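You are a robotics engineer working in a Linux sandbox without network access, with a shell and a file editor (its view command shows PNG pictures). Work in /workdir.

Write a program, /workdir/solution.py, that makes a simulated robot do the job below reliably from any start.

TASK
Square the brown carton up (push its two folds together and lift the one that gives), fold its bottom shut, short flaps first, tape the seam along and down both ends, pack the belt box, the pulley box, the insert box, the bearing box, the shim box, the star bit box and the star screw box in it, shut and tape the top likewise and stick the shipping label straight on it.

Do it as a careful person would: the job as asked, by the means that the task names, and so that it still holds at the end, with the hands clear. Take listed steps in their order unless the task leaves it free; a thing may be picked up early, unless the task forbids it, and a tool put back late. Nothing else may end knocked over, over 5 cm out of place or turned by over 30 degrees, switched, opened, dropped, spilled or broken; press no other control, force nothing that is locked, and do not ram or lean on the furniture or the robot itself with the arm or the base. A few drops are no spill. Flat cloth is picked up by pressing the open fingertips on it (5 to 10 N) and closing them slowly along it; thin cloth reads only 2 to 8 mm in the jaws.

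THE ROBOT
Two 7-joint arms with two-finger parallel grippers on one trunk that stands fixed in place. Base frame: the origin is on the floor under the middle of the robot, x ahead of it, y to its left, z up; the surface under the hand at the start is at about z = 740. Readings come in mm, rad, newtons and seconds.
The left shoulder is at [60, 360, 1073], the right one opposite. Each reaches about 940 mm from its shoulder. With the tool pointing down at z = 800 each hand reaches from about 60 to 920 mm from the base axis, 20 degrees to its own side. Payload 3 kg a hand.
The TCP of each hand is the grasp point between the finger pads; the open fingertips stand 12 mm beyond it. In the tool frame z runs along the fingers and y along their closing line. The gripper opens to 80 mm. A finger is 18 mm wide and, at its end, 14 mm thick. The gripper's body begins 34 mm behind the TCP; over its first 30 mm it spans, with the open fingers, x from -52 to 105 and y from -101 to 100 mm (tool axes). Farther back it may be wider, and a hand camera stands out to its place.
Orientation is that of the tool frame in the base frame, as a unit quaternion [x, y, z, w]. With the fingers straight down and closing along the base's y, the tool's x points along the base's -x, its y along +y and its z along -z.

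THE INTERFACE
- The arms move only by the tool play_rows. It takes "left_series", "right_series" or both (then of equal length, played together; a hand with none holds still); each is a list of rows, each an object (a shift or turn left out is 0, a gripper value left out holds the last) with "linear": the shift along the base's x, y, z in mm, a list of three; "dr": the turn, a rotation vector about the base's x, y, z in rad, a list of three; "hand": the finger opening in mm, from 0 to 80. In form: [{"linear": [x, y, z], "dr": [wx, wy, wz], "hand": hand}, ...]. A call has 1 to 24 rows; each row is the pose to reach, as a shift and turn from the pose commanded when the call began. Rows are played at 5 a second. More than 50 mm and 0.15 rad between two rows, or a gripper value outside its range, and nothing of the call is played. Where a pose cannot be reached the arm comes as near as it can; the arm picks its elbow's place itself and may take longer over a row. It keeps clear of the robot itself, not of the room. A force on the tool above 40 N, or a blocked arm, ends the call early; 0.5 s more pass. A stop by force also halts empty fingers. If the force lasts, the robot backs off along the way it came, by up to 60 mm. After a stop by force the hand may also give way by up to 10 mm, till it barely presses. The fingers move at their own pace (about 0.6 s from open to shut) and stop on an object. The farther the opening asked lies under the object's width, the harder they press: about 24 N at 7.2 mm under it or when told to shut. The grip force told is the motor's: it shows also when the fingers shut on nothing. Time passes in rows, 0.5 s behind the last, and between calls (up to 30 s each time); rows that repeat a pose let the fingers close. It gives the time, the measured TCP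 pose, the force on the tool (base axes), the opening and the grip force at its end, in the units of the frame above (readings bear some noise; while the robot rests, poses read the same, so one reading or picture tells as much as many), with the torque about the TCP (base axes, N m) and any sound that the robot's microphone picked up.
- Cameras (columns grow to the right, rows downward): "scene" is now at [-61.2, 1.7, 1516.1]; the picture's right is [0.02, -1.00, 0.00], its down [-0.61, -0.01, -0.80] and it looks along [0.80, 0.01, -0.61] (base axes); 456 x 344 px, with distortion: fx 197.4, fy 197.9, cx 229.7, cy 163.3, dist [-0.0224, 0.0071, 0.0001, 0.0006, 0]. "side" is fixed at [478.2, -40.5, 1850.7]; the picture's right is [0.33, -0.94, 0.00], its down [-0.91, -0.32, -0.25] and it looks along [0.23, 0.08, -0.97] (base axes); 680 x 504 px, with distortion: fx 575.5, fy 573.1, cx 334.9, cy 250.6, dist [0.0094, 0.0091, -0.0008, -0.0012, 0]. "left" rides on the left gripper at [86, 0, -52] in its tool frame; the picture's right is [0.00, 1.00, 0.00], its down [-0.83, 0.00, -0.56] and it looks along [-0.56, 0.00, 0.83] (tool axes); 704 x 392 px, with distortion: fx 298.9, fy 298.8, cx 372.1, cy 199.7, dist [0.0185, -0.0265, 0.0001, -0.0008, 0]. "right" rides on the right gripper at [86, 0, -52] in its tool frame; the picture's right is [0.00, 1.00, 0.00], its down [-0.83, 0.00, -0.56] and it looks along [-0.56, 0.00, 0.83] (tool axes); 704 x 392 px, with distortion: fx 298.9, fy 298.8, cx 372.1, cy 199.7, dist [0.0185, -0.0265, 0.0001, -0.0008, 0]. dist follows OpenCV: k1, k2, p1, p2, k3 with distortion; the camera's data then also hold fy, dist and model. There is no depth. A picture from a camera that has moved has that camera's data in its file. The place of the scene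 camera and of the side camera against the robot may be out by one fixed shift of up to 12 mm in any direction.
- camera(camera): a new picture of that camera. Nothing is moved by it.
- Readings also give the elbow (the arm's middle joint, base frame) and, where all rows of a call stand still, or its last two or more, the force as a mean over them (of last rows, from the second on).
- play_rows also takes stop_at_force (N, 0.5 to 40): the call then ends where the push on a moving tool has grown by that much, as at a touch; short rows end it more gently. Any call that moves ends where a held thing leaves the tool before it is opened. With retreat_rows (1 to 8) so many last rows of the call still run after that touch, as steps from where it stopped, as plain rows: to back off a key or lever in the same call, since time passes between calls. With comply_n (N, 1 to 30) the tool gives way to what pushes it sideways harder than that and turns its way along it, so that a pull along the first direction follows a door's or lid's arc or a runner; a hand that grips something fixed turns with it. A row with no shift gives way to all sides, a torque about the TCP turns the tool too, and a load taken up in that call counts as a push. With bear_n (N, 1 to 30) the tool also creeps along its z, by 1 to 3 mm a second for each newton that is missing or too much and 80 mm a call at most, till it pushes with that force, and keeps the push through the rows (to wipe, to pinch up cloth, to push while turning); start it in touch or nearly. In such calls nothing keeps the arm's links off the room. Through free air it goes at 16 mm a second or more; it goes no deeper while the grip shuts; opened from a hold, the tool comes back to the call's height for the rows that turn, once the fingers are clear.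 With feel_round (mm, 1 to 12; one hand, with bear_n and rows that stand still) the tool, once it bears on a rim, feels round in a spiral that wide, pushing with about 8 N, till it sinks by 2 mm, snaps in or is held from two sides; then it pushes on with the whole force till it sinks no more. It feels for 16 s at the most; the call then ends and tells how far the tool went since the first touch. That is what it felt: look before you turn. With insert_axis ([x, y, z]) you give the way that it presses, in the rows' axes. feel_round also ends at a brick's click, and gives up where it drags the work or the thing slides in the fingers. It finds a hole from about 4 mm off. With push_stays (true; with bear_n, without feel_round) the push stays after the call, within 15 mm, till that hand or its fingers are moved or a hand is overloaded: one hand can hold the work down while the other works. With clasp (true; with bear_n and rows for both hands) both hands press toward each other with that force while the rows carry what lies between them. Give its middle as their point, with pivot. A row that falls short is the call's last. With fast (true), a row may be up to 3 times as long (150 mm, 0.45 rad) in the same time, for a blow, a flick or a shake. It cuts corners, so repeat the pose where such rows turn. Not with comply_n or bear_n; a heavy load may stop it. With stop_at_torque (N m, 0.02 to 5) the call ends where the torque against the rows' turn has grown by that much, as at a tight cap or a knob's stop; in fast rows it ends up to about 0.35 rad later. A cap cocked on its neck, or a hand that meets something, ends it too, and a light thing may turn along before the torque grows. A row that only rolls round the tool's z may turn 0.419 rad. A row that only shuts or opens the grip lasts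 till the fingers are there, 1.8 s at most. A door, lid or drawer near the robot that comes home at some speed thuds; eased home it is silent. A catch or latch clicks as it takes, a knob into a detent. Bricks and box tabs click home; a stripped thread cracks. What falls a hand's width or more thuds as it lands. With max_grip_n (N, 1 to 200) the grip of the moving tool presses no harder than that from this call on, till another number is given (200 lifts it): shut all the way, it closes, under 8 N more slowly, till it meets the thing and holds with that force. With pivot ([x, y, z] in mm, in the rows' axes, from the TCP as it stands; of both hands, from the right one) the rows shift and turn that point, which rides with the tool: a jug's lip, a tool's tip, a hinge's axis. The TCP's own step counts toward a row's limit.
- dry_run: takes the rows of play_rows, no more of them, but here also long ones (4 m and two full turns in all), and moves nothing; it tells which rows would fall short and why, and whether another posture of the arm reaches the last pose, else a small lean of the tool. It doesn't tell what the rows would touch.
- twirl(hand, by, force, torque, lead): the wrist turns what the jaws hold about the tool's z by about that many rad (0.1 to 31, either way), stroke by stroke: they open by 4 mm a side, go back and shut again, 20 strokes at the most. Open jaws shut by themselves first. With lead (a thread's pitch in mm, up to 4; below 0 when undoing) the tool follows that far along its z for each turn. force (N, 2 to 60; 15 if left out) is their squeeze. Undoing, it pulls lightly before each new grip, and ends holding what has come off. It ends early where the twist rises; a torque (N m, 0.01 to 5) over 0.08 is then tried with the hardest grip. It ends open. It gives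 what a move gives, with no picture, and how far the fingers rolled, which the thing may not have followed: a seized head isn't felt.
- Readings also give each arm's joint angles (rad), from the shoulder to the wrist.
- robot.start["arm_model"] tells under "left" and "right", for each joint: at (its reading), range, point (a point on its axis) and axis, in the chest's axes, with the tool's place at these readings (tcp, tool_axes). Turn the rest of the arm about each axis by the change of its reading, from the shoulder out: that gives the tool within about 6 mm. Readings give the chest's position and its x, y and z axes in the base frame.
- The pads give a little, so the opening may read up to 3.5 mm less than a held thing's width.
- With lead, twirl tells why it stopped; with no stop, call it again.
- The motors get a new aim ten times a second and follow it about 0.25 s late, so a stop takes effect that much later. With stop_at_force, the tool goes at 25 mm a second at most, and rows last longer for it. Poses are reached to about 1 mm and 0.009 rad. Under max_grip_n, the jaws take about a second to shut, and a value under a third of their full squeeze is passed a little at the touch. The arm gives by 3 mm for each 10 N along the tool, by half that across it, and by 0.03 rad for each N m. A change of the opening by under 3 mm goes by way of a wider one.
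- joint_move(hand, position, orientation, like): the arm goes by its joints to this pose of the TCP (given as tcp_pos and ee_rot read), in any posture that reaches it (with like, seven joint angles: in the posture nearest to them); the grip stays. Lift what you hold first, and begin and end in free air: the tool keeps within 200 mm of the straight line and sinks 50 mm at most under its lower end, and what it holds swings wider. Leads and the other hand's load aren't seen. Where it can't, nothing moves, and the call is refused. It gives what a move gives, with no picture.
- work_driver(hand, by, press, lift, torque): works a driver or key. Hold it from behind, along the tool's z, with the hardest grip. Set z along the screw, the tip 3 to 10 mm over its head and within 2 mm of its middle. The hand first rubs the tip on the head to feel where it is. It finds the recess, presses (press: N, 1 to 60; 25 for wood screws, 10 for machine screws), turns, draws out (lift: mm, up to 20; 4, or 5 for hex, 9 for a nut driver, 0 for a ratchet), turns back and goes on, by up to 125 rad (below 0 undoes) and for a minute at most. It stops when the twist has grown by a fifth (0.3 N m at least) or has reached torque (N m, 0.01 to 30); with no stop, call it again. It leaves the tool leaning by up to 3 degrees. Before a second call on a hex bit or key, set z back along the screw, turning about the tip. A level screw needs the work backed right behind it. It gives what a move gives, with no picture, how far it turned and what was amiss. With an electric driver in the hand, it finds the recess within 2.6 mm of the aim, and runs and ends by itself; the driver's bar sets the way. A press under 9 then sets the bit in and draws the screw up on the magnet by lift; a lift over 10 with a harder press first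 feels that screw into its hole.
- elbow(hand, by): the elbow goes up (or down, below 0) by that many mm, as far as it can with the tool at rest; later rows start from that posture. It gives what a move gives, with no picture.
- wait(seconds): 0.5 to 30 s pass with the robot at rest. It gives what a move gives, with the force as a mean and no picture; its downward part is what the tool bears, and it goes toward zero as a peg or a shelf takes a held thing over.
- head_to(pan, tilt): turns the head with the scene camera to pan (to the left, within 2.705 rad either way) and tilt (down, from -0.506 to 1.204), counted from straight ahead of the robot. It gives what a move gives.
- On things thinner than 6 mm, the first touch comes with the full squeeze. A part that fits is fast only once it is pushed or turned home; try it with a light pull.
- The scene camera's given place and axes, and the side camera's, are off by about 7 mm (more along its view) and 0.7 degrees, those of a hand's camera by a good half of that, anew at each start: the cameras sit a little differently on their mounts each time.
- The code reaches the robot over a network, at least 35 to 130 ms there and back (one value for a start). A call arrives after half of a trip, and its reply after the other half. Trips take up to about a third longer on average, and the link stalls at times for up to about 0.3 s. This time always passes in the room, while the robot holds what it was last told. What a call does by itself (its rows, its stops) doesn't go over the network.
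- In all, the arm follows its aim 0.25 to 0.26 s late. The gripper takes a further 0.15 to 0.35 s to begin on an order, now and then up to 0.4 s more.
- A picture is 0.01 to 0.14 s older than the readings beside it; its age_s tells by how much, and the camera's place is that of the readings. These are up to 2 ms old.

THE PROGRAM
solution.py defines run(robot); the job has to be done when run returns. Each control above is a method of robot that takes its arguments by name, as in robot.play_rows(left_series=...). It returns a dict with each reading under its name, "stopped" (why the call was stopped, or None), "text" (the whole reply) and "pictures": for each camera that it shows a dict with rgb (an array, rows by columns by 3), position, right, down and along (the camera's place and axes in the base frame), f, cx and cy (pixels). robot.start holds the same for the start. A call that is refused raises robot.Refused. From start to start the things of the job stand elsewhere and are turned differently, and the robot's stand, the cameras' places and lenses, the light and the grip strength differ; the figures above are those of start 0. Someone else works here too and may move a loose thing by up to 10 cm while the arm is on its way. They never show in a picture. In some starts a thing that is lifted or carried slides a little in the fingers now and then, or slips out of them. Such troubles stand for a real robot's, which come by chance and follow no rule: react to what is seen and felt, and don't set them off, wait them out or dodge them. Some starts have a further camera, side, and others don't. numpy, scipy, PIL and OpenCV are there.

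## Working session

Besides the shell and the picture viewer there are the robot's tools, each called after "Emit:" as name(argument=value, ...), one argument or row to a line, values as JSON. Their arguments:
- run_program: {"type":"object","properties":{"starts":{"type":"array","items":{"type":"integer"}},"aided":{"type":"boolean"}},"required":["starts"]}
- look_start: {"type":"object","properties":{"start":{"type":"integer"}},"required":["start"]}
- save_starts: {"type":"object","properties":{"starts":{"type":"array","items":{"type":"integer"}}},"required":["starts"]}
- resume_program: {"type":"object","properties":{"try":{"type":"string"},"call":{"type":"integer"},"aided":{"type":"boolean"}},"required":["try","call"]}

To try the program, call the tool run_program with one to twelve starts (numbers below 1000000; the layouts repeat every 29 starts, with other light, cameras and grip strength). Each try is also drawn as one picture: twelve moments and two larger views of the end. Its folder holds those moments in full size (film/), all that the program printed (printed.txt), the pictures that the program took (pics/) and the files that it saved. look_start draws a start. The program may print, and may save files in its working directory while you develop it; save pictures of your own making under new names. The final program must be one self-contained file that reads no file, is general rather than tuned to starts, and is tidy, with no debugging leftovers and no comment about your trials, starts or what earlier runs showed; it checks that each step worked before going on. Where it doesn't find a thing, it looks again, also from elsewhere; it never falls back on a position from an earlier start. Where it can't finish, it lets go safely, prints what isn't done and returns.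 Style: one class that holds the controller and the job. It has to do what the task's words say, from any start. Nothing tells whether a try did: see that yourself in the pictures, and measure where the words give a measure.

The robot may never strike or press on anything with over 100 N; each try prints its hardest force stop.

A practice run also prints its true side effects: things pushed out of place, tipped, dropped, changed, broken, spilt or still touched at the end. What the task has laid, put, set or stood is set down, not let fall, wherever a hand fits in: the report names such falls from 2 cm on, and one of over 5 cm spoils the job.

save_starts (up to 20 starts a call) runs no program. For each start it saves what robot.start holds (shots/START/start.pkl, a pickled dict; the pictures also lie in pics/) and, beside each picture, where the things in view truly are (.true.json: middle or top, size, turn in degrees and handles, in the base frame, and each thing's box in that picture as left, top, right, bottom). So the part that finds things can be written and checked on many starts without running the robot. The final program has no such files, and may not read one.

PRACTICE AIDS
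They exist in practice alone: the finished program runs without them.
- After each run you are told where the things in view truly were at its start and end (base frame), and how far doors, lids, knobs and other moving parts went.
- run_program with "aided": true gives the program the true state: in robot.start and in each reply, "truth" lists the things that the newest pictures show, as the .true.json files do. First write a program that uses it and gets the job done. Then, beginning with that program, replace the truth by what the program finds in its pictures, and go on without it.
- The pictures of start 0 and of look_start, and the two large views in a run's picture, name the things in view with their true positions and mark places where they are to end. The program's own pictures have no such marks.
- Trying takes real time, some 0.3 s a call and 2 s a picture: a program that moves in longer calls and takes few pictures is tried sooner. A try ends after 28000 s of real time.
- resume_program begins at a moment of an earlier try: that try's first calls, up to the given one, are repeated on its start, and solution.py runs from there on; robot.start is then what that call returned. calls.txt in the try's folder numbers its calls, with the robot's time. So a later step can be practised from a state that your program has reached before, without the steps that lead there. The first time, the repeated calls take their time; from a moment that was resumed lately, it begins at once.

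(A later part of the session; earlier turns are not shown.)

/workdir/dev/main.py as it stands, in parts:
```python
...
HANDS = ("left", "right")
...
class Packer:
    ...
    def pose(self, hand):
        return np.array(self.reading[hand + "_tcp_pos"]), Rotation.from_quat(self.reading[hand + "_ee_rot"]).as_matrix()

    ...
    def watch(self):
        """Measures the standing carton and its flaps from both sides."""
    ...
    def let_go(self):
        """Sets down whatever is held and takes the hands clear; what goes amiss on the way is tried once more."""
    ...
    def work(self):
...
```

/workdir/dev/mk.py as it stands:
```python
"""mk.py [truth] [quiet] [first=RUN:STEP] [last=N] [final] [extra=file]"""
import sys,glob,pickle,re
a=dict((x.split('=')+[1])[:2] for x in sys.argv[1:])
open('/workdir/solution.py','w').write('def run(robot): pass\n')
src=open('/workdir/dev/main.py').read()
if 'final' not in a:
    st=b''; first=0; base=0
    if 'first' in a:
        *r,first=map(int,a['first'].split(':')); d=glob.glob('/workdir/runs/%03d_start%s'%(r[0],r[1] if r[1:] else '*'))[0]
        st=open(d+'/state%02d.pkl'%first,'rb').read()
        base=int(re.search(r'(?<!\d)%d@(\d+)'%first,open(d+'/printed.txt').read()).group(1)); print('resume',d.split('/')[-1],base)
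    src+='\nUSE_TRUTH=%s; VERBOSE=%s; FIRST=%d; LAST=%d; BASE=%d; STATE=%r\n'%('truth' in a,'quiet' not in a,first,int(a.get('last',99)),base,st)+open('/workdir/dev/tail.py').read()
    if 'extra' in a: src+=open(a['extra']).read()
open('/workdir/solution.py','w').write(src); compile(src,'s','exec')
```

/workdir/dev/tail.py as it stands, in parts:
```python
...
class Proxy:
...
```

```bash
cd /workdir; sed -n 925,1060p dev/main.py; echo .......; sed -n 1145,1162p dev/main.py; echo ......;  sed -n 1205,1347p dev/main.py; echo .....; sed -n 1420,1477p dev/main.py
```

```text
        self.require(max(self.flaps[[0, 2, 3]]) < -30, "the top flaps did not stay open")

    # ----- tape -----

    @staticmethod
    def on_handle(place, ahead=51):
        return np.r_[place[:2], 768] + ahead * rot(Z, place[2]) @ X, down(place[2], 10)

    def grip_handle(self, grip):
        """Grips the handle of the lying gun; tells whether the hand had room to get there."""
        self.go("right", (*shifted(grip, 50 * Z), 70), shifted(grip, 40 * Z))
        if not self.reach("right", grip):
            self.go("right", shifted(grip, 50 * Z))
            return False
        self.fingers(0, "right")
        self.require(19 < self.gap("right") < 25, "the gun's handle is not in the fingers")
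        return True

    def take_gun(self):
        """Picks the gun up close to its head; with too little room there, it is first drawn back by its handle's end."""
        stands = [(np.array(place, float), down(yaw, 20), 70) for place, yaw in
                  (((640, -270, 1000), 0), ((600, -380, 1050), 20), ((620, -200, 1080), -20))]
        self.go("right", (np.array([620.0, -280, TRAVEL]), down(40)))
        place = self.home_in("right", stands, "tape gun", self.find_gun, self.on_handle)
        if not self.grip_handle(self.on_handle(place)):
            self.require(self.grip_handle(self.on_handle(place, -15)), "the fingers did not pass round the gun's handle")
            place[0] -= 35
            self.go("right", self.on_handle(place, -15), step=6)
            self.fingers(70, "right")
            self.rise("right", height=820)
            self.require(self.grip_handle(self.on_handle(place)), "the hand has no room beside the gun's head")
        self.gun_home = self.gun_home or tuple(place)
        self.gun_seat = rot(Y, -10)
        self.held = ("right",), self.gun_way(self.gun_home)[::-1]
        self.go("right", *self.gun_way(place)[1:], step=25)
        self.measure_gun()

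    def gun_way(self, place):
        """From the table to where the gun stands on its head. Its weight would twist it in the pads while it lies flat,
        so its head stays low till it is tipped up and on edge."""
        position, axes = self.on_handle(place)
        rear, left, _ = (axes @ rot(Y, -10)).T
        return [(position + rise, rot(left, pitch) @ rot(rear, -roll) @ axes)
                for rise, pitch, roll in (((0, 0, 15), 0, 0), ((-15, 0, 135), 28, 40), ((-25, 0, 185), 42, 62))]

    def tail_grip(self, tail, yaw):
        """A grip on the end of the gun's handle for which the arm has room, also over the gun's head, or None."""
        grips = ((tail, down(wrap(yaw + turn, 80), tilt))
                 for tilt in (0, 15, -15, 30, -30, 45) for turn in (0, 180) if abs(wrap(yaw + turn - 80)) < 125)
        lift = rot(Z, yaw) @ (175, 0, 300)
        return next((grip for grip in grips if self.has_room("right", grip) and self.has_room("right", shifted(grip, lift))), None)

    def restore_gun(self):
        """Brings a gun that has slipped out of the fingers back to where it lay, hub up."""
        if "right" not in self.dropped:
            return
        stands = [(np.array(place, float), down(yaw, 10), 80) for place, yaw in
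                  (((740, -400, 1100), 80), ((680, -200, 1100), -30), ((680, -300, 1120), 40))]
        for _ in range(7):
            views = self.survey("right", stands)
            values, self.feeder = self.find_fallen_gun(views), self.find_label(views[0], LABEL_HEIGHT)
            self.require(values is not None, "the fallen tape gun was not found")
            home = np.linalg.norm(values[:2] - self.gun_home[:2]) < 35 and abs(wrap(values[3] - self.gun_home[2])) < 20
            if home and gun_axes(values)[2, 2] > 0.9:
                self.dropped.remove("right")
                self.watch()
                return
            self.move_fallen_gun(values)
        raise RuntimeError("the fallen tape gun could not be put right")

    def move_fallen_gun(self, values):
        """Tips the gun over if it stands on edge; else picks it up, or slides it to where there is room for that."""
        ahead, _, hub = gun_axes(values).T
        roll, tail = values[:3] + gun_axes(values) @ ROLL, values[:3] - 48 * ahead
        along, across, _ = (roll - self.centre) @ rot(Z, self.yaw)
        grip, on_edge = self.tail_grip(tail, values[3]), abs(hub[2]) < 0.7
        top = roll + (54 if on_edge else 28) * Z
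        if along > HALF_LONG and across > -110:
            self.slide("right", top, self.at(along, -150, roll[2]) - roll, 14)
        elif on_edge:
            pushes = [sign * np.r_[hub[:2], 0] / np.linalg.norm(hub[:2]) for sign in (-1, 1)]
            if not any(not self.in_the_way(fallen_gun_shape(values).reshape(-1, 3) + 110 * push)
                       and self.tip_over("right", top + 24 * push, push, wrap(values[3], 80)) for push in pushes):
                self.slide("right", top, np.r_[GUN_SPOT + (60, -20) - roll[:2], 0], 8)
        elif grip:
            self.dangle_gun(grip, values)
        else:
            parts = fallen_gun_shape(values).reshape(-1, 3)
            ways = sorted(np.mgrid[590:800:15, -450:-190:15, 0:1].reshape(3, -1).T - roll * (1, 1, 0), key=np.linalg.norm)
            way = next((way for way in ways if not self.in_the_way(parts + way)
                        and all(self.tail_grip(tail + way + 10 * slack, values[3]) for slack in (X, -X, Y, -Y))), None)
            self.require(way is not None, "the hand has no room at the fallen tape gun")
            self.slide("right", top, way, 14)

    def dangle_gun(self, grip, values):
        """Lets the gun hang from a light grip on its handle's end, turns its hub ahead and lays it down where it belongs."""
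        self.go("right", (*shifted(backed(grip, 100), 200 * Z), 60), backed(grip, 100), backed(grip, 50))
        self.require(self.reach("right", grip), "the fingers did not pass round the gun's handle")
        self.fingers(0, "right", most=10)
        self.require(19 < self.gap("right") < 30, "the gun's handle is not in the fingers")
        ahead, spot = rot(Z, values[3]) @ X, np.r_[GUN_SPOT, TABLE + 325]
        self.go("right", *[(grip[0] + 175 * (1 - cos(angle)) * ahead + 300 * sin(angle) * Z, grip[1]) for angle in range(15, 91, 15)], step=20)
        start = wrap(np.degrees(np.arctan2(*grip[1][1::-1, 1])) - 90, 80)
        end = wrap(start - values[3] + self.gun_home[2] + 180 * (gun_axes(values)[2, 2] < 0), 80)
        ahead, left, _ = rot(Z, self.gun_home[2]).T
        home, axes = np.r_[self.gun_home[:2], 0] - 48 * ahead, rot(left, -25) @ down(end)
        over = home + 170 * ahead + spot[2] * Z
        self.go("right", *[(spot, down(yaw)) for yaw in np.linspace(start, end, 4)], (over, axes), step=15, turn=5)
        self.require(self.go("right", (over - 60 * Z, axes), step=4, touch=2), "the gun does not hang from the fingers")
        length = self.aim["right"][0][2] - TABLE
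        self.go("right", *[(home + (170 - length * sin(angle)) * ahead + (TABLE + length * cos(angle)) * Z, axes)
                           for angle in range(5, 41, 5)], (home + 770 * Z, axes), step=10)
        self.fingers(60, "right")
        self.rise("right")

    def measure_gun(self):
        """Finds how the gun sits in the fingers: the handle's two edges in the picture meet where it points."""
        view = self.look("right")
        mask = cv2.morphologyEx((colour_map(view, "handle") > 0.5).astype(np.uint8), cv2.MORPH_OPEN, np.ones((15, 15)))
        _, labels, stats, _ = cv2.connectedComponentsWithStats(mask[20:250])
        self.require(len(stats) > 1 and stats[1:, cv2.CC_STAT_AREA].max() > 10000, "the gun's handle is not before the camera")
        handle = labels == 1 + np.argmax(stats[1:, cv2.CC_STAT_AREA])
        planes = []
        for columns in (np.argmax(handle, axis=1), handle.shape[1] - 1 - np.argmax(handle[:, ::-1], axis=1)):
            edge = np.c_[columns, np.arange(20, 250)].astype(np.float32)
            dx, dy, x, y = cv2.fitLine(edge, cv2.DIST_WELSCH, 0, 0.01, 0.01).ravel()
            planes.append(view["lens"].T @ np.cross((x, y, 1), (dx, dy, 0)))
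        rear = self.pose("right")[1].T @ self.camera_pose(view)[1] @ np.cross(*planes)
        rear *= np.sign(rear[0]) / np.linalg.norm(rear)
        self.require(rear[0] > cos(25), "the gun has turned in the fingers")
        self.gun_seat = frame(np.cross(rear, Y) / np.linalg.norm(np.cross(rear, Y)), rear)

    def gun_pose(self, spot, lean):
        """The pose that puts the roller's axle at spot (along the seam, over the shut face), the handle leaning by lean."""
        axis, side = self.t * cos(lean) - Z * sin(lean), self.t * sin(lean) + Z * cos(lean)
        position = self.at(spot[0], 0, self.face + spot[1]) - self.gun_length * axis + 37 * side
.......
        along, height = spot[0] + 45 * normal[0], 35 if self.taped else 110
        self.go("right", self.gun_pose((along, height), 65), shifted(self.gun_pose((max(along, 0), height), 55), -170 * self.s))
        self.taping = False

    def seal(self):
        if self.attempt:
            self.watch()
        if not self.taped:
            self.restore_gun()
            self.take_gun()
            self.tape_seam()
            self.put_back()
        self.taped, self.flaps[:] = False, 90
        self.watch()
        self.require(min(self.flaps[2:]) > 75, "the tape does not hold the flaps")

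    # ----- turning over -----

......

    # ----- packing -----

    def box_grips(self, place, size, offset, tilt, depth):
        """The grips on a box that keep the hand off the carton, easiest first: pose, tilt and the width between the fingers."""
        choices = []
        for quarter in range(4):
            yaw, width = wrap(place[2] + 90 * quarter, -90), size[1 - quarter % 2]
            ways = []
            for more, lean in ((0, 0), (0, 8), (0, -8), (8, 0)):
                axes = down(yaw) @ rot(X, lean) @ rot(Y, tilt + more)
                dip = np.abs(axes[2]) @ (FINGER_HALF_WIDTH, width / 2 + 15, FINGERTIP)
                position = np.r_[place[:2], TABLE + max(size[2] - depth, dip + 5)] - offset * down(yaw)[:, 0]
                wrist = position - WRIST * axes[:, 2]
                along, across, _ = (wrist - self.centre) @ rot(Z, self.yaw)
                stretch = max(np.linalg.norm(wrist - SHOULDERS["left"]) - WRIST_REACH, 0)
                near_flap = np.clip(240 - across, 0, 30) * (along > -60)
                cost = width + abs(lean) + more + abs(yaw + 90) / 20 + 10 * stretch + near_flap
                ways.append((cost, (position, axes), tilt + more, width))
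            way = min(ways, key=lambda way: way[0])
            body = way[1][0] + HAND_BODY @ way[1][1].T
            crowded = any(self.in_the_way(body + height * Z, 10) for height in (0, 30, 60, 90))
            if -215 < yaw < (80 if self.attempt else 30) and width <= 72 and not crowded:
                choices.append(way)
        choices.sort(key=lambda choice: choice[0])
        return [choice[1:] for choice in choices if choice[0] < choices[0][0] + 100]

    def free_grips(self, grips, others):
        """Those grips on a box whose fingers come down clear of the other boxes' outlines, with room for the arm."""
        def clear(pose, width):
            tips = cuboid(*pose, (-9, 0, 9), np.outer((1, -1), width / 2 + np.array([8, 15, 22])).ravel(), (FINGERTIP,))
            return all(cv2.pointPolygonTest(other, tuple(tip[:2]), True) < -3 for other in others for tip in tips)

        return [grip for grip in grips if clear(grip[0], grip[2]) and self.has_room("left", grip[0], 10)]

    def restore_box(self, name, colour, size, grips):
        """Makes a box that has slipped out of the fingers lie flat where it can be gripped.

        Gives the outlines of the boxes round it, or None if it has fallen into the carton."""
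        stands = [(np.array(place, float), down(yaw, lean), 80) for place, yaw, lean in
                  (((740, 340, 1030), -90, 25), ((620, 250, 1030), -20, 10), ((660, 380, 950), -100, 0))]
        later = BOXES[[box[0] for box in BOXES].index(name) + 1:]
        for _ in range(5):
            views = self.survey("left", stands)
            lying, place = self.find_fallen_box(views, colour, size)
            if place is None:
                self.require(self.shows_in_carton(colour), "the fallen %s was not found" % name)
                return None
            found = [(self.find_box(views[0], *box[1:3]), box[2]) for box in later]
            others = [cv2.convexHull(block_shape(at, *sides[:2], (0,))[0, :, :2].astype(np.float32)) for at, sides in found if at is not None]
            top = np.r_[place[:2], TABLE + lying[2]]
            if lying == size and self.free_grips(grips(place), others):
                return others
            if lying == size or not self.lay_box_flat(top, lying, place[2], others):
                self.slide("left", top, self.way_into_the_open(place, grips, others, 0 if lying == size else 280), 5)
        raise RuntimeError("the fallen %s could not be put right" % name)

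    def lay_box_flat(self, top, lying, yaw, others):
        """Tips a box that stands on a narrow face over to the side with more room; tells whether the hand could do that."""
        def room(push):
            landing = top + (lying[1] + lying[2]) / 2 * push
            clear = [-cv2.pointPolygonTest(other, tuple(landing[:2]), True) for other in others]
            return min(*clear, 60, landing[0] - 540) + 0.1 * min((landing - self.centre) @ self.s, 330)

        push = max(rot(Z, yaw) @ Y, rot(Z, yaw) @ -Y, key=room)
        return any(self.tip_over("left", top + lying[1] / 2 * push, push, wrap(yaw + turn, -90, 180)) for turn in (90, 0))

    def way_into_the_open(self, place, grips, others, across):
        """The shortest slide, not through other boxes, that takes a box at least this far across and lets it be gripped."""
        for way in sorted(np.mgrid[-120:121:12, -120:157:12, 0:1].reshape(3, -1).T, key=np.linalg.norm):
            goal = place[:3] + way
            if (goal[0] > 570 and (goal - self.centre) @ self.s > across
                    and all(cv2.pointPolygonTest(other, tuple(place[:2] + share * way[:2]), True) < -20 for other in others for share in (0.3, 0.6, 1))
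                    and all(self.free_grips(grips(goal + 5 * slack), others) for slack in (X, -X, Y, -Y))):
                return way
        raise RuntimeError("the hand has no room at the fallen box")

    def take_box(self, name, colour, size, grips):
        """Grips a box on the table; gives the grip's pose and tilt and the width between the fingers."""
        stands = [(np.array(place, float), down(yaw, lean), 80) for place, yaw, lean in
                  (((740, 340, 1030), -90, 25), ((640, 400, 1000), 0, 10), ((700, 200, 1080), -90, 20))]

        def choose(place):
            choices = grips(place)
            if not choices:
                self.dropped.add("left")
                raise RuntimeError("the %s lies too near the carton" % name)
            return choices[self.attempt % len(choices)]

        self.go("left", stands[0])
        self.swing("left", stands[0], ELBOW_OUT["left"])
        place = self.home_in("left", stands, name, lambda view: self.find_box(view, colour, size), lambda place: choose(place)[0])
        grip, tilt, width = choose(place)
        self.go("left", (*shifted(grip, 50 * Z), min(width + 16, 80)), shifted(grip, 32 * Z), step=10)
        self.require(self.reach("left", grip), "the fingers did not pass round the " + name)
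        self.fingers(0, "left")
        self.require(abs(self.gap("left") - width + 1) < 4, "the %s is not in the fingers" % name)
        self.held = ("left",), [(np.array([680.0, 300, 950]), down(-60, tilt)), shifted(grip, 100 * Z), shifted(grip, 20 * Z)]
        return grip, tilt, width

    def pack(self, name, colour, size, across, tilt, depth):
        """Stacks a box on its side of the carton, or on the other one if it would stand out over the rim there."""
        def grips(place):
            choices = self.box_grips(place, size, abs(across) - 30, tilt, depth)
            return self.attempt and self.free_grips(choices, others) or choices

        def inside(side, height, out=30):
            return self.at(0, out * side, height), down(self.yaw - 90 * side, lean)

        if self.attempt:
            self.watch()
        self.go("right", (np.array([560.0, -400, TRAVEL]), down(40)))
        others = []
        if "left" in self.dropped or self.attempt > 1:
            others = self.restore_box(name, colour, size, grips)
            self.dropped.discard("left")
            if others is None:
                return
        grip, lean, width = self.take_box(name, colour, size, grips)
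        first, over_base = int(np.sign(across)), grip[0][2] - TABLE
        aside = shifted(grip, 55 * Z + max(300 - (grip[0] - self.centre) @ self.s, 0) * self.s)
        beside = self.at(-60, 300, aside[0][2])
        self.go("left", shifted(grip, 55 * Z), aside, ((aside[0] + beside) / 2, down(-90, lean)),
                (beside, down(self.yaw - 45 - 45 * first, lean)), (beside, inside(first, 0)[1]), inside(first, 950, 240 * first))
        for side in (first, -first):
            expected = self.stacks[side] + over_base
            self.go("left", inside(side, 950), inside(side, max(900, expected + 15)))
            if self.go("left", inside(side, expected + 15), touch=3):
                self.require(self.attempt, "the %s met something on its way down" % name)
            else:
                self.require(self.go("left", inside(side, TABLE + over_base - 8), step=3, touch=2), "the %s found nothing to stand on" % name)
            self.require(abs(self.gap("left") - width + 1) < 4, "the %s slipped out of the fingers" % name)
            top = self.aim["left"][0][2] - over_base + size[2]
            if top < self.face:
                self.fingers(min(width + 16, 80), "left")
                self.stacks[side], self.held = top, None
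            self.go("left", inside(side, 980), (np.array([630.0, 150, 990]), down(-30, lean)))
            if not self.held:
                return
        raise RuntimeError("the carton has no room for the " + name)

    # ----- label -----

.....
    # ----- the job -----

    def open_idle_fingers(self):
        """Opens the fingers that have lost what they held, and those that pinch something they are not to carry."""
        if self.held and all(self.gap(hand) < 1 for hand in self.held[0]):
            self.note_loss()
        for hand in HANDS:
            if self.reading[hand + "_gripper_force"] > 3 and not (self.held and hand in self.held[0]):
                self.fingers(min(self.gap(hand) + 16, 80), hand)

    def withdraw(self):
        low = [hand for hand in HANDS if self.aim[hand][0][2] < 1030]
        if low:
            self.move(**{hand: [shifted(backed(self.aim[hand], 20), 20 * Z)] for hand in low}, step=10)
            self.rise(*low, height=1060)

    def let_go(self):
        """Sets down whatever is held and takes the hands clear; what goes amiss on the way is tried once more."""
        for action in (self.open_idle_fingers, self.cut_tape, self.put_back, self.withdraw, self.park):
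            for _ in range(2):
                try:
                    action()
                    break
                except self.troubles:
                    continue

    def steps(self):
        shut = [("short flaps", self.shut_short_flaps), ("long flaps", self.shut_long_flaps), ("tape", self.seal)]
        tidy = [("putting the tape gun back", self.restore_gun)]
        return ([("opening the flat carton", self.open_carton), ("squaring the carton up", self.stand_carton)]
                + [("the bottom's " + name, step) for name, step in shut] + tidy
                + [("turning the carton over", self.turn_over), ("opening the top", self.open_top)]
                + [("packing the " + box[0], lambda box=box: self.pack(*box)) for box in BOXES]
                + [("the top's " + name, step) for name, step in shut] + tidy
                + [("the label", self.stick_label)])

    def persist(self, step):
        """Tries a step up to six times, letting go in between; gives what went wrong if it never worked."""
        for self.attempt in range(6):
            try:
                return step()
            except self.troubles as error:
                problem = error
            self.let_go()
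        return problem

    def work(self):
        steps = self.steps()
        for index, (_, step) in enumerate(steps):
            problem = self.persist(step)
            if problem and step != self.restore_gun:
                print("Stopped: %s. Not done: %s." % (problem, ", ".join(name for name, _ in steps[index:])))
                return
        print("The carton is packed, taped and labelled." + " Not done: putting the tape gun back." * bool(self.dropped))


def run(robot):
    Packer(robot).work()
```

```bash
cd /workdir; cat > dev/x8.py <<'E'

class G(Dev):
    def persist(s, step):
        for s.attempt in range(s.first_attempt, 6):
            s.first_attempt = 0
            try: return step()
            except s.troubles as error: problem = error
            s.let_go()
        return problem
def run(robot):
    p = G(Proxy(robot)); vars(p).update(pickle.loads(STATE)); p.aim={h:p.pose(h) for h in HANDS}; p.first_attempt=1
    if FIRST==4: p.dropped={'right'}; p.gun_home=(657.,-261.,2.,1.)
    else: p.dropped={'left'}
    p.work(); p.watch()
E
python3 dev/mk.py quiet first=111:14:10 last=10 extra=dev/x8.py; cat runs/111_start14/printed.txt | cut -c1-300 | head -40; grep -n "^36[0-5] \|^43[5-9] " runs/111_start14/log.txt | cut -c1-200
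```

```text
resume 111_start14 344
0@0 1@53 2@74 3@101 4@119 5@201 6@224 7@252 8@272   #286 pack:1301 ['stopped in row 20 (left hand): the held thing left the tool; the commanded pose is now the measured one']
FAIL packing the pulley box RuntimeError('stopped in row 20 (left hand): the held thing left the tool; the commanded pose is now the measured one') [('<lambda>', 1426), ('pack', 1301), ('go', 284), ('move', 255)] #286
again 8@291    box v48 (54, 54, 30) [726.4 315.1 178.9   1. ] 0 #306
9@324 10@344   #358 pack:1301 ['stopped in row 12 (left hand): the held thing left the tool; the commanded pose is now the measured one']
FAIL packing the bearing box RuntimeError('stopped in row 12 (left hand): the held thing left the tool; the commanded pose is now the measured one') [('<lambda>', 1426), ('pack', 1301), ('go', 284), ('move', 255)] #358
again 10@363    box v59 (44, 28, 44) [718.5 208.6 161.2   1. ] 0 #378
   box v62 (44, 28, 44) [725.5 243.9 182.6   1. ] 0 #391
   box v65 (44, 28, 44) [725.3 279.9 180.8   1. ] 0 #404
   box v68 (44, 28, 44) [724.9 315.3  -1.4   0.8] 0 #417
   box v71 (44, 28, 44) [726.4 349.  360.2   1. ] 0 #430
FAIL packing the bearing box RuntimeError('the fallen bearing box could not be put right') [('<lambda>', 1426), ('pack', 1293)] #434
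again 10@437    box v76 (44, 28, 44) [727.6 315.2  -1.2   0.8] 0 #452
   box v79 (44, 28, 44) [728.9 349.4  -0.2   0.8] 0 #465
   box v82 (44, 28, 44) [728.7 315.7  -1.6   0.9] 0 #478
   box v85 (44, 28, 44) [729.3 350.6  -0.1   0.8] 0 #491
   box v88 (44, 28, 44) [729.2 316.5   0.5   1. ] 0 #504
FAIL packing the bearing box RuntimeError('the fallen bearing box could not be put right') [('<lambda>', 1426), ('pack', 1293)] #508
again 10@511    box v93 (44, 28, 44) [729.9 351.4  -0.6   1. ] 0 #526
   box v96 (44, 28, 44) [729.9 316.4  -0.3   0.7] 0 #539
   box v99 (44, 28, 44) [731.  348.2   0.5   1. ] 0 #552
   box v102 (44, 28, 44) [731.4 314.1  -0.2   0.8] 0 #565
   box v105 (44, 28, 44) [732.2 347.4 180.4   0.9] 0 #578
FAIL packing the bearing box RuntimeError('the fallen bearing box could not be put right') [('<lambda>', 1426), ('pack', 1293)] #582
Stopped: the fallen bearing box could not be put right. Not done: packing the bearing box, packing the shim box, packing the star bit box, packing the star screw box, the top's short flaps, the top's long flaps, the top's tape, putting the tape gun back, the label.
100@585
364:360 withdraw:1407 t692 [711.2 216.6 989. ] F[ 0.  -1.4  0.4] g16.1 | [ 558.4 -399.6 1102. ] F[-0.4  0.1  0.6] g79.5 Tz0.02 
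365:361 withdraw:1408 t693 [ 711.7  217.6 1060.4] F[ 0.4  0.3 -0.2] g16.1 | [ 558.7 -399.6 1101.9] F[-0.1 -0.2 -0.5] g79.5 Tz0.01 
366:362 park:319 t696 [ 560.2  329.9 1099.7] F[ 0.3  0.1 -0.4] g16.1 | [ 558.7 -399.4 1102. ] F[-0.3 -1.1 -0.1] g79.5 Tz0.00 
367:363 park:319 t697 [ 559.9  330.1 1099.8] F[-0.2 -0.3  0. ] g16.1 | [ 559.8 -329.6 1100.1] F[0.1 0.3 0.1] g79.5 Tz0.01 
370:364 watch:784 t699 [ 697.3  138.8 1067.9] F[ 1.1 -0.7  0. ] g80.0 | [ 635.2 -164.5 1069.6] F[-0.2  0.1  0.3] g79.5 Tz-0.02 
371:365 look:384 t700 [ 697.1  139.4 1067.4] F[ 0.5 -0.3 -0. ] g80.0 | [ 635.  -164.6 1069.1] F[-0.1 -0.  -0. ] g79.5 Tz-0.01 
485:435 open_idle_fingers:1402 t813 [ 725.   337.2 1038.6] F[-0.1  0.1 -0. ] g16.1 | [ 559.4 -398.7 1100.3] F[ 0.2 -0.   0.1] g79.5 Tz-0.03 
486:436 park:319 t815 [ 560.2  330.1 1100.7] F[0.5 0.3 1. ] g16.1 | [ 559.3 -398.7 1100.3] F[ 0.1 -1.  -0.4] g79.5 Tz-0.01 
487:437 park:319 t817 [ 560.4  330.2 1100.5] F[ 0.2 -0.3  0.6] g16.1 | [ 559.8 -330.9 1099.8] F[ 0.  -0.2  0.5] g79.5 Tz-0.01 
490:438 watch:784 t819 [ 695.6  140.7 1068.1] F[-0.1  1.   0.3] g80.0 | [ 633.9 -161.7 1069.4] F[-1.   0.  -0.2] g79.5 Tz-0.01 
491:439 look:384 t820 [ 695.5  140.3 1068.2] F[0.1 0.1 0.1] g80.0 | [ 633.9 -161.8 1069.5] F[-0.1 -0.  -0.2] g79.5 Tz0.04 
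```

Emit:
resume_program(
  try="111_start14",
  call=363,
)

```text
start 14: the program ran to its end; ended at 783 s after 52 calls; force stops 0; side effects: none; picture: runs/112_start14/film.png
truly, at the start (base frame, mm): brown carton middle [725.0, 130.0, 742.0], turned -90.0 degrees; belt box middle [710.0, 320.0, 754.0], turned -92.0 degrees; brown carton inside top [680.0, 130.0, 823.0], turned -90.0 degrees; pulley box middle [800.0, 310.0, 755.0], turned -86.0 degrees; insert box middle [625.0, 315.0, 751.0], turned -87.0 degrees; bearing box middle [640.0, 415.0, 754.0], turned -95.0 degrees; shim box middle [885.0, 340.0, 750.0], turned -88.0 degrees; star bit box middle [805.0, 415.0, 750.0], turned -94.0 degrees; star screw box middle [725.0, 420.0, 751.0], turned -84.0 degrees; shipping label middle [845.0, -380.0, 815.0], turned -90.0 degrees; brown carton back bottom flap middle [634.0, -30.0, 751.0], turned to 0.0 degrees (shut 90.0, open 0.0); brown carton back wall middle [725.0, -30.0, 751.0], turned to 178.0 degrees (shut 90.0, open 0.0); brown carton front bottom flap middle [634.0, 130.0, 742.0], turned to 0.0 degrees (shut 90.0, open 0.0); brown carton left bottom flap middle [638.0, 160.0, 748.0], turned to 0.0 degrees (shut 90.0, open 0.0); brown carton back top flap middle [816.0, -30.0, 751.0], turned to 0.0 degrees (shut 90.0, open 0.0); brown carton left wall middle [725.0, 160.0, 748.0], turned to 2.0 degrees (shut 90.0, open 0.0)
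truly, at the end (base frame, mm): brown carton middle [651.0, -93.0, 792.0], turned 169.0 degrees; belt box middle [660.0, -40.0, 758.0], turned 79.0 degrees; brown carton inside top [667.0, -13.0, 748.0], turned 169.0 degrees; pulley box middle [674.0, 29.0, 758.0], turned 78.0 degrees; insert box middle [659.0, -47.0, 783.0], turned 78.0 degrees; bearing box middle [675.0, 28.0, 787.0], turned -101.0 degrees; shim box middle [885.0, 340.0, 750.0], turned -88.0 degrees; star bit box middle [805.0, 415.0, 750.0], turned -94.0 degrees; star screw box middle [725.0, 420.0, 751.0], turned -84.0 degrees; shipping label middle [845.0, -380.0, 815.0], turned -90.0 degrees; brown carton back top flap middle [690.0, 98.0, 869.0], turned to -50.4 degrees (shut 90.0, open 0.0); brown carton front top flap middle [645.0, -125.0, 868.0], turned to -52.1 degrees (shut 90.0, open 0.0); brown carton left top flap middle [790.0, -37.0, 878.0], turned to -18.8 degrees (shut 90.0, open 0.0); brown carton back wall middle [683.0, 67.0, 792.0], turned to 90.1 degrees (shut 90.0, open 0.0); brown carton right top flap middle [524.0, 16.0, 861.0], turned to -57.4 degrees (shut 90.0, open 0.0); brown carton right wall middle [558.0, 9.0, 792.0], turned to 89.9 degrees (shut 90.0, open 0.0)
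truly, parts that move: brown carton back bottom flap turns from 90 (shut) to 0 (open) degrees: 0 at the start, -41 to 90.3 on the way, 90 at the end; brown carton back wall turns from 90 (shut) to 0 (open) degrees: 178 at the start, 45 to 178 on the way, 90.1 at the end; brown carton front bottom flap turns from 90 (shut) to 0 (open) degrees: 0 at the start, -42.7 to 90.3 on the way, 90 at the end; brown carton left bottom flap turns from 90 (shut) to 0 (open) degrees: 0 at the start, -6.2 to 95.1 on the way, 89.7 at the end; brown carton back top flap turns from 90 (shut) to 0 (open) degrees: 0 at the start, -86.7 to 7 on the way, -50.4 at the end; brown carton left wall turns from 90 (shut) to 0 (open) degrees: 2 at the start, 2 to 135 on the way, 89.9 at the end; brown carton left top flap turns from 90 (shut) to 0 (open) degrees: 0 at the start, -36.2 to 0 on the way, -18.8 at the end; brown carton front top flap turns from 90 (shut) to 0 (open) degrees: 0 at the start, -89.3 to 4.9 on the way, -52.1 at the end
again 10@344    box v57 (44, 28, 44) [718.4 208.5 162.1   1. ] 0 #359
   box v60 (44, 44, 28) [723.8 227.7 161.8   1. ] 0 #372
The carton is packed, taped and labelled.
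```

```bash
cd /workdir; python3 dev/mk.py quiet first=111:116:4 last=4 extra=dev/x8.py; cat runs/111_start116/printed.txt | cut -c1-300 | head -20
```

```text
resume 111_start116 119
0@0 1@53 2@74 3@101 4@119   #141 start_tape:1070 ['stopped in row 9 (right hand): the held thing left the tool; the commanded pose is now the measured one']
FAIL the bottom's tape RuntimeError('stopped in row 9 (right hand): the held thing left the tool; the commanded pose is now the measured one') [('seal', 1135), ('tape_seam', 1092), ('start_tape', 1070), ('go', 284), ('move', 255)] #141
again 4@146    gun v30 [ 635.8 -290.4  773.7   52.4  -22.   268.3] 0 #160
  gun FAIL what fell lies out of reach [('restore_gun', 974), ('move_fallen_gun', 986), ('shove', 347)] #160
FAIL the bottom's tape RuntimeError('what fell lies out of reach') [('seal', 1133), ('restore_gun', 1550), ('restore_gun', 974), ('move_fallen_gun', 986), ('shove', 347)] #160
again 4@162    gun v35 [ 635.9 -290.   773.5   52.3  -21.7  268.6] 0 #176
  gun FAIL what fell lies out of reach [('restore_gun', 974), ('move_fallen_gun', 986), ('shove', 347)] #176
FAIL the bottom's tape RuntimeError('what fell lies out of reach') [('seal', 1133), ('restore_gun', 1550), ('restore_gun', 974), ('move_fallen_gun', 986), ('shove', 347)] #176
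again 4@178    gun v40 [ 635.8 -290.1  773.5   52.4  -22.   268.4] 0 #192
  gun FAIL what fell lies out of reach [('restore_gun', 974), ('move_fallen_gun', 986), ('shove', 347)] #192
FAIL the bottom's tape RuntimeError('what fell lies out of reach') [('seal', 1133), ('restore_gun', 1550), ('restore_gun', 974), ('move_fallen_gun', 986), ('shove', 347)] #192
Stopped: what fell lies out of reach. Not done: the bottom's tape, putting the tape gun back, turning the carton over, opening the top, packing the belt box, packing the pulley box, packing the insert box, packing the bearing box, packing the shim box, packing the star bit box, packing the star scre
100@194
```

Emit:
resume_program(
  try="111_start116",
  call=146,
)

```text
start 116: the program ran to its end; ended at 537 s after 138 calls; force stops 0; side effects: none; picture: runs/113_start116/film.png
truly, at the start (base frame, mm): brown carton middle [679.0, 139.0, 742.0], turned -76.0 degrees; belt box middle [710.0, 320.0, 754.0], turned -92.0 degrees; brown carton inside top [635.0, 128.0, 823.0], turned -76.0 degrees; pulley box middle [809.0, 323.0, 755.0], turned -88.0 degrees; insert box middle [632.0, 320.0, 751.0], turned -75.0 degrees; bearing box middle [608.0, 424.0, 754.0], turned -93.0 degrees; shim box middle [876.0, 266.0, 750.0], turned -94.0 degrees; star bit box middle [792.0, 470.0, 750.0], turned -62.0 degrees; star screw box middle [713.0, 413.0, 751.0], turned -67.0 degrees; shipping label middle [810.0, -419.0, 815.0], turned -85.0 degrees; brown carton back bottom flap middle [629.0, -38.0, 751.0], turned to 0.0 degrees (shut 90.0, open 0.0); brown carton back wall middle [718.0, -16.0, 751.0], turned to 178.0 degrees (shut 90.0, open 0.0); red tape gun middle [744.0, -241.0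, 769.0], turned 2.0 degrees; brown carton back top flap middle [806.0, 7.0, 751.0], turned to 0.0 degrees (shut 90.0, open 0.0); brown carton front bottom flap middle [590.0, 117.0, 742.0], turned to 0.0 degrees (shut 90.0, open 0.0); brown carton left bottom flap middle [586.0, 147.0, 748.0], turned to 0.0 degrees (shut 90.0, open 0.0)
truly, at the end (base frame, mm): brown carton middle [619.0, -85.0, 871.0], turned -23.0 degrees; belt box middle [710.0, 320.0, 754.0], turned -92.0 degrees; brown carton inside top [651.0, -10.0, 916.0], turned -23.0 degrees; pulley box middle [809.0, 323.0, 755.0], turned -88.0 degrees; insert box middle [632.0, 320.0, 751.0], turned -75.0 degrees; bearing box middle [608.0, 424.0, 754.0], turned -93.0 degrees; shim box middle [876.0, 266.0, 750.0], turned -94.0 degrees; star bit box middle [792.0, 470.0, 750.0], turned -62.0 degrees; star screw box middle [713.0, 413.0, 751.0], turned -67.0 degrees; shipping label middle [810.0, -419.0, 815.0], turned -85.0 degrees; brown carton front bottom flap middle [635.0, -48.0, 922.0], turned to 90.1 degrees (shut 90.0, open 0.0); brown carton back bottom flap middle [669.0, 27.0, 922.0], turned to 90.1 degrees (shut 90.0, open 0.0); brown carton left bottom flap middle [587.0, 18.0, 918.0], turned to 89.8 degrees (shut 90.0, open 0.0); brown carton right bottom flap middle [717.0, -39.0, 918.0], turned to 89.8 degrees (shut 90.0, open 0.0); brown carton back wall middle [685.0, 64.0, 871.0], turned to 90.3 degrees (shut 90.0, open 0.0); brown carton left wall middle [549.0, 34.0, 871.0], turned to 89.7 degrees (shut 90.0, open 0.0)
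truly, parts that move: brown carton back bottom flap turns from 90 (shut) to 0 (open) degrees: 0 at the start, -43.6 to 90.3 on the way, 90.1 at the end; brown carton back wall turns from 90 (shut) to 0 (open) degrees: 178 at the start, 45 to 178 on the way, 90.3 at the end; brown carton back top flap turns from 90 (shut) to 0 (open) degrees: 0 at the start, -1.6 to 6.3 on the way, 1.8 at the end; brown carton front bottom flap turns from 90 (shut) to 0 (open) degrees: 0 at the start, -44.2 to 90.3 on the way, 90.1 at the end; brown carton left bottom flap turns from 90 (shut) to 0 (open) degrees: 0 at the start, -6.8 to 96.2 on the way, 89.8 at the end; brown carton left wall turns from 90 (shut) to 0 (open) degrees: 2 at the start, 2 to 135 on the way, 89.7 at the end; brown carton left top flap turns from 90 (shut) to 0 (open) degrees: 0 at the start, -0.2 to 0 on the way, -0.2 at the end; brown carton front top flap turns from 90 (shut) to 0 (open) degrees: 0 at the start, 0 to 5.6 on the way, 0.7 at the end
again 4@119    gun v27 [ 635.9 -290.1  773.2   52.4  -22.   268.4] 0 #133
   gun v30 [ 692.3 -341.6  769.    40.3   -1.3   -0.5] 0 #147
   gun v33 [ 664.  -260.9  769.4    2.7   -1.3   -0.5] 0 #167
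The carton is packed, taped and labelled.
```

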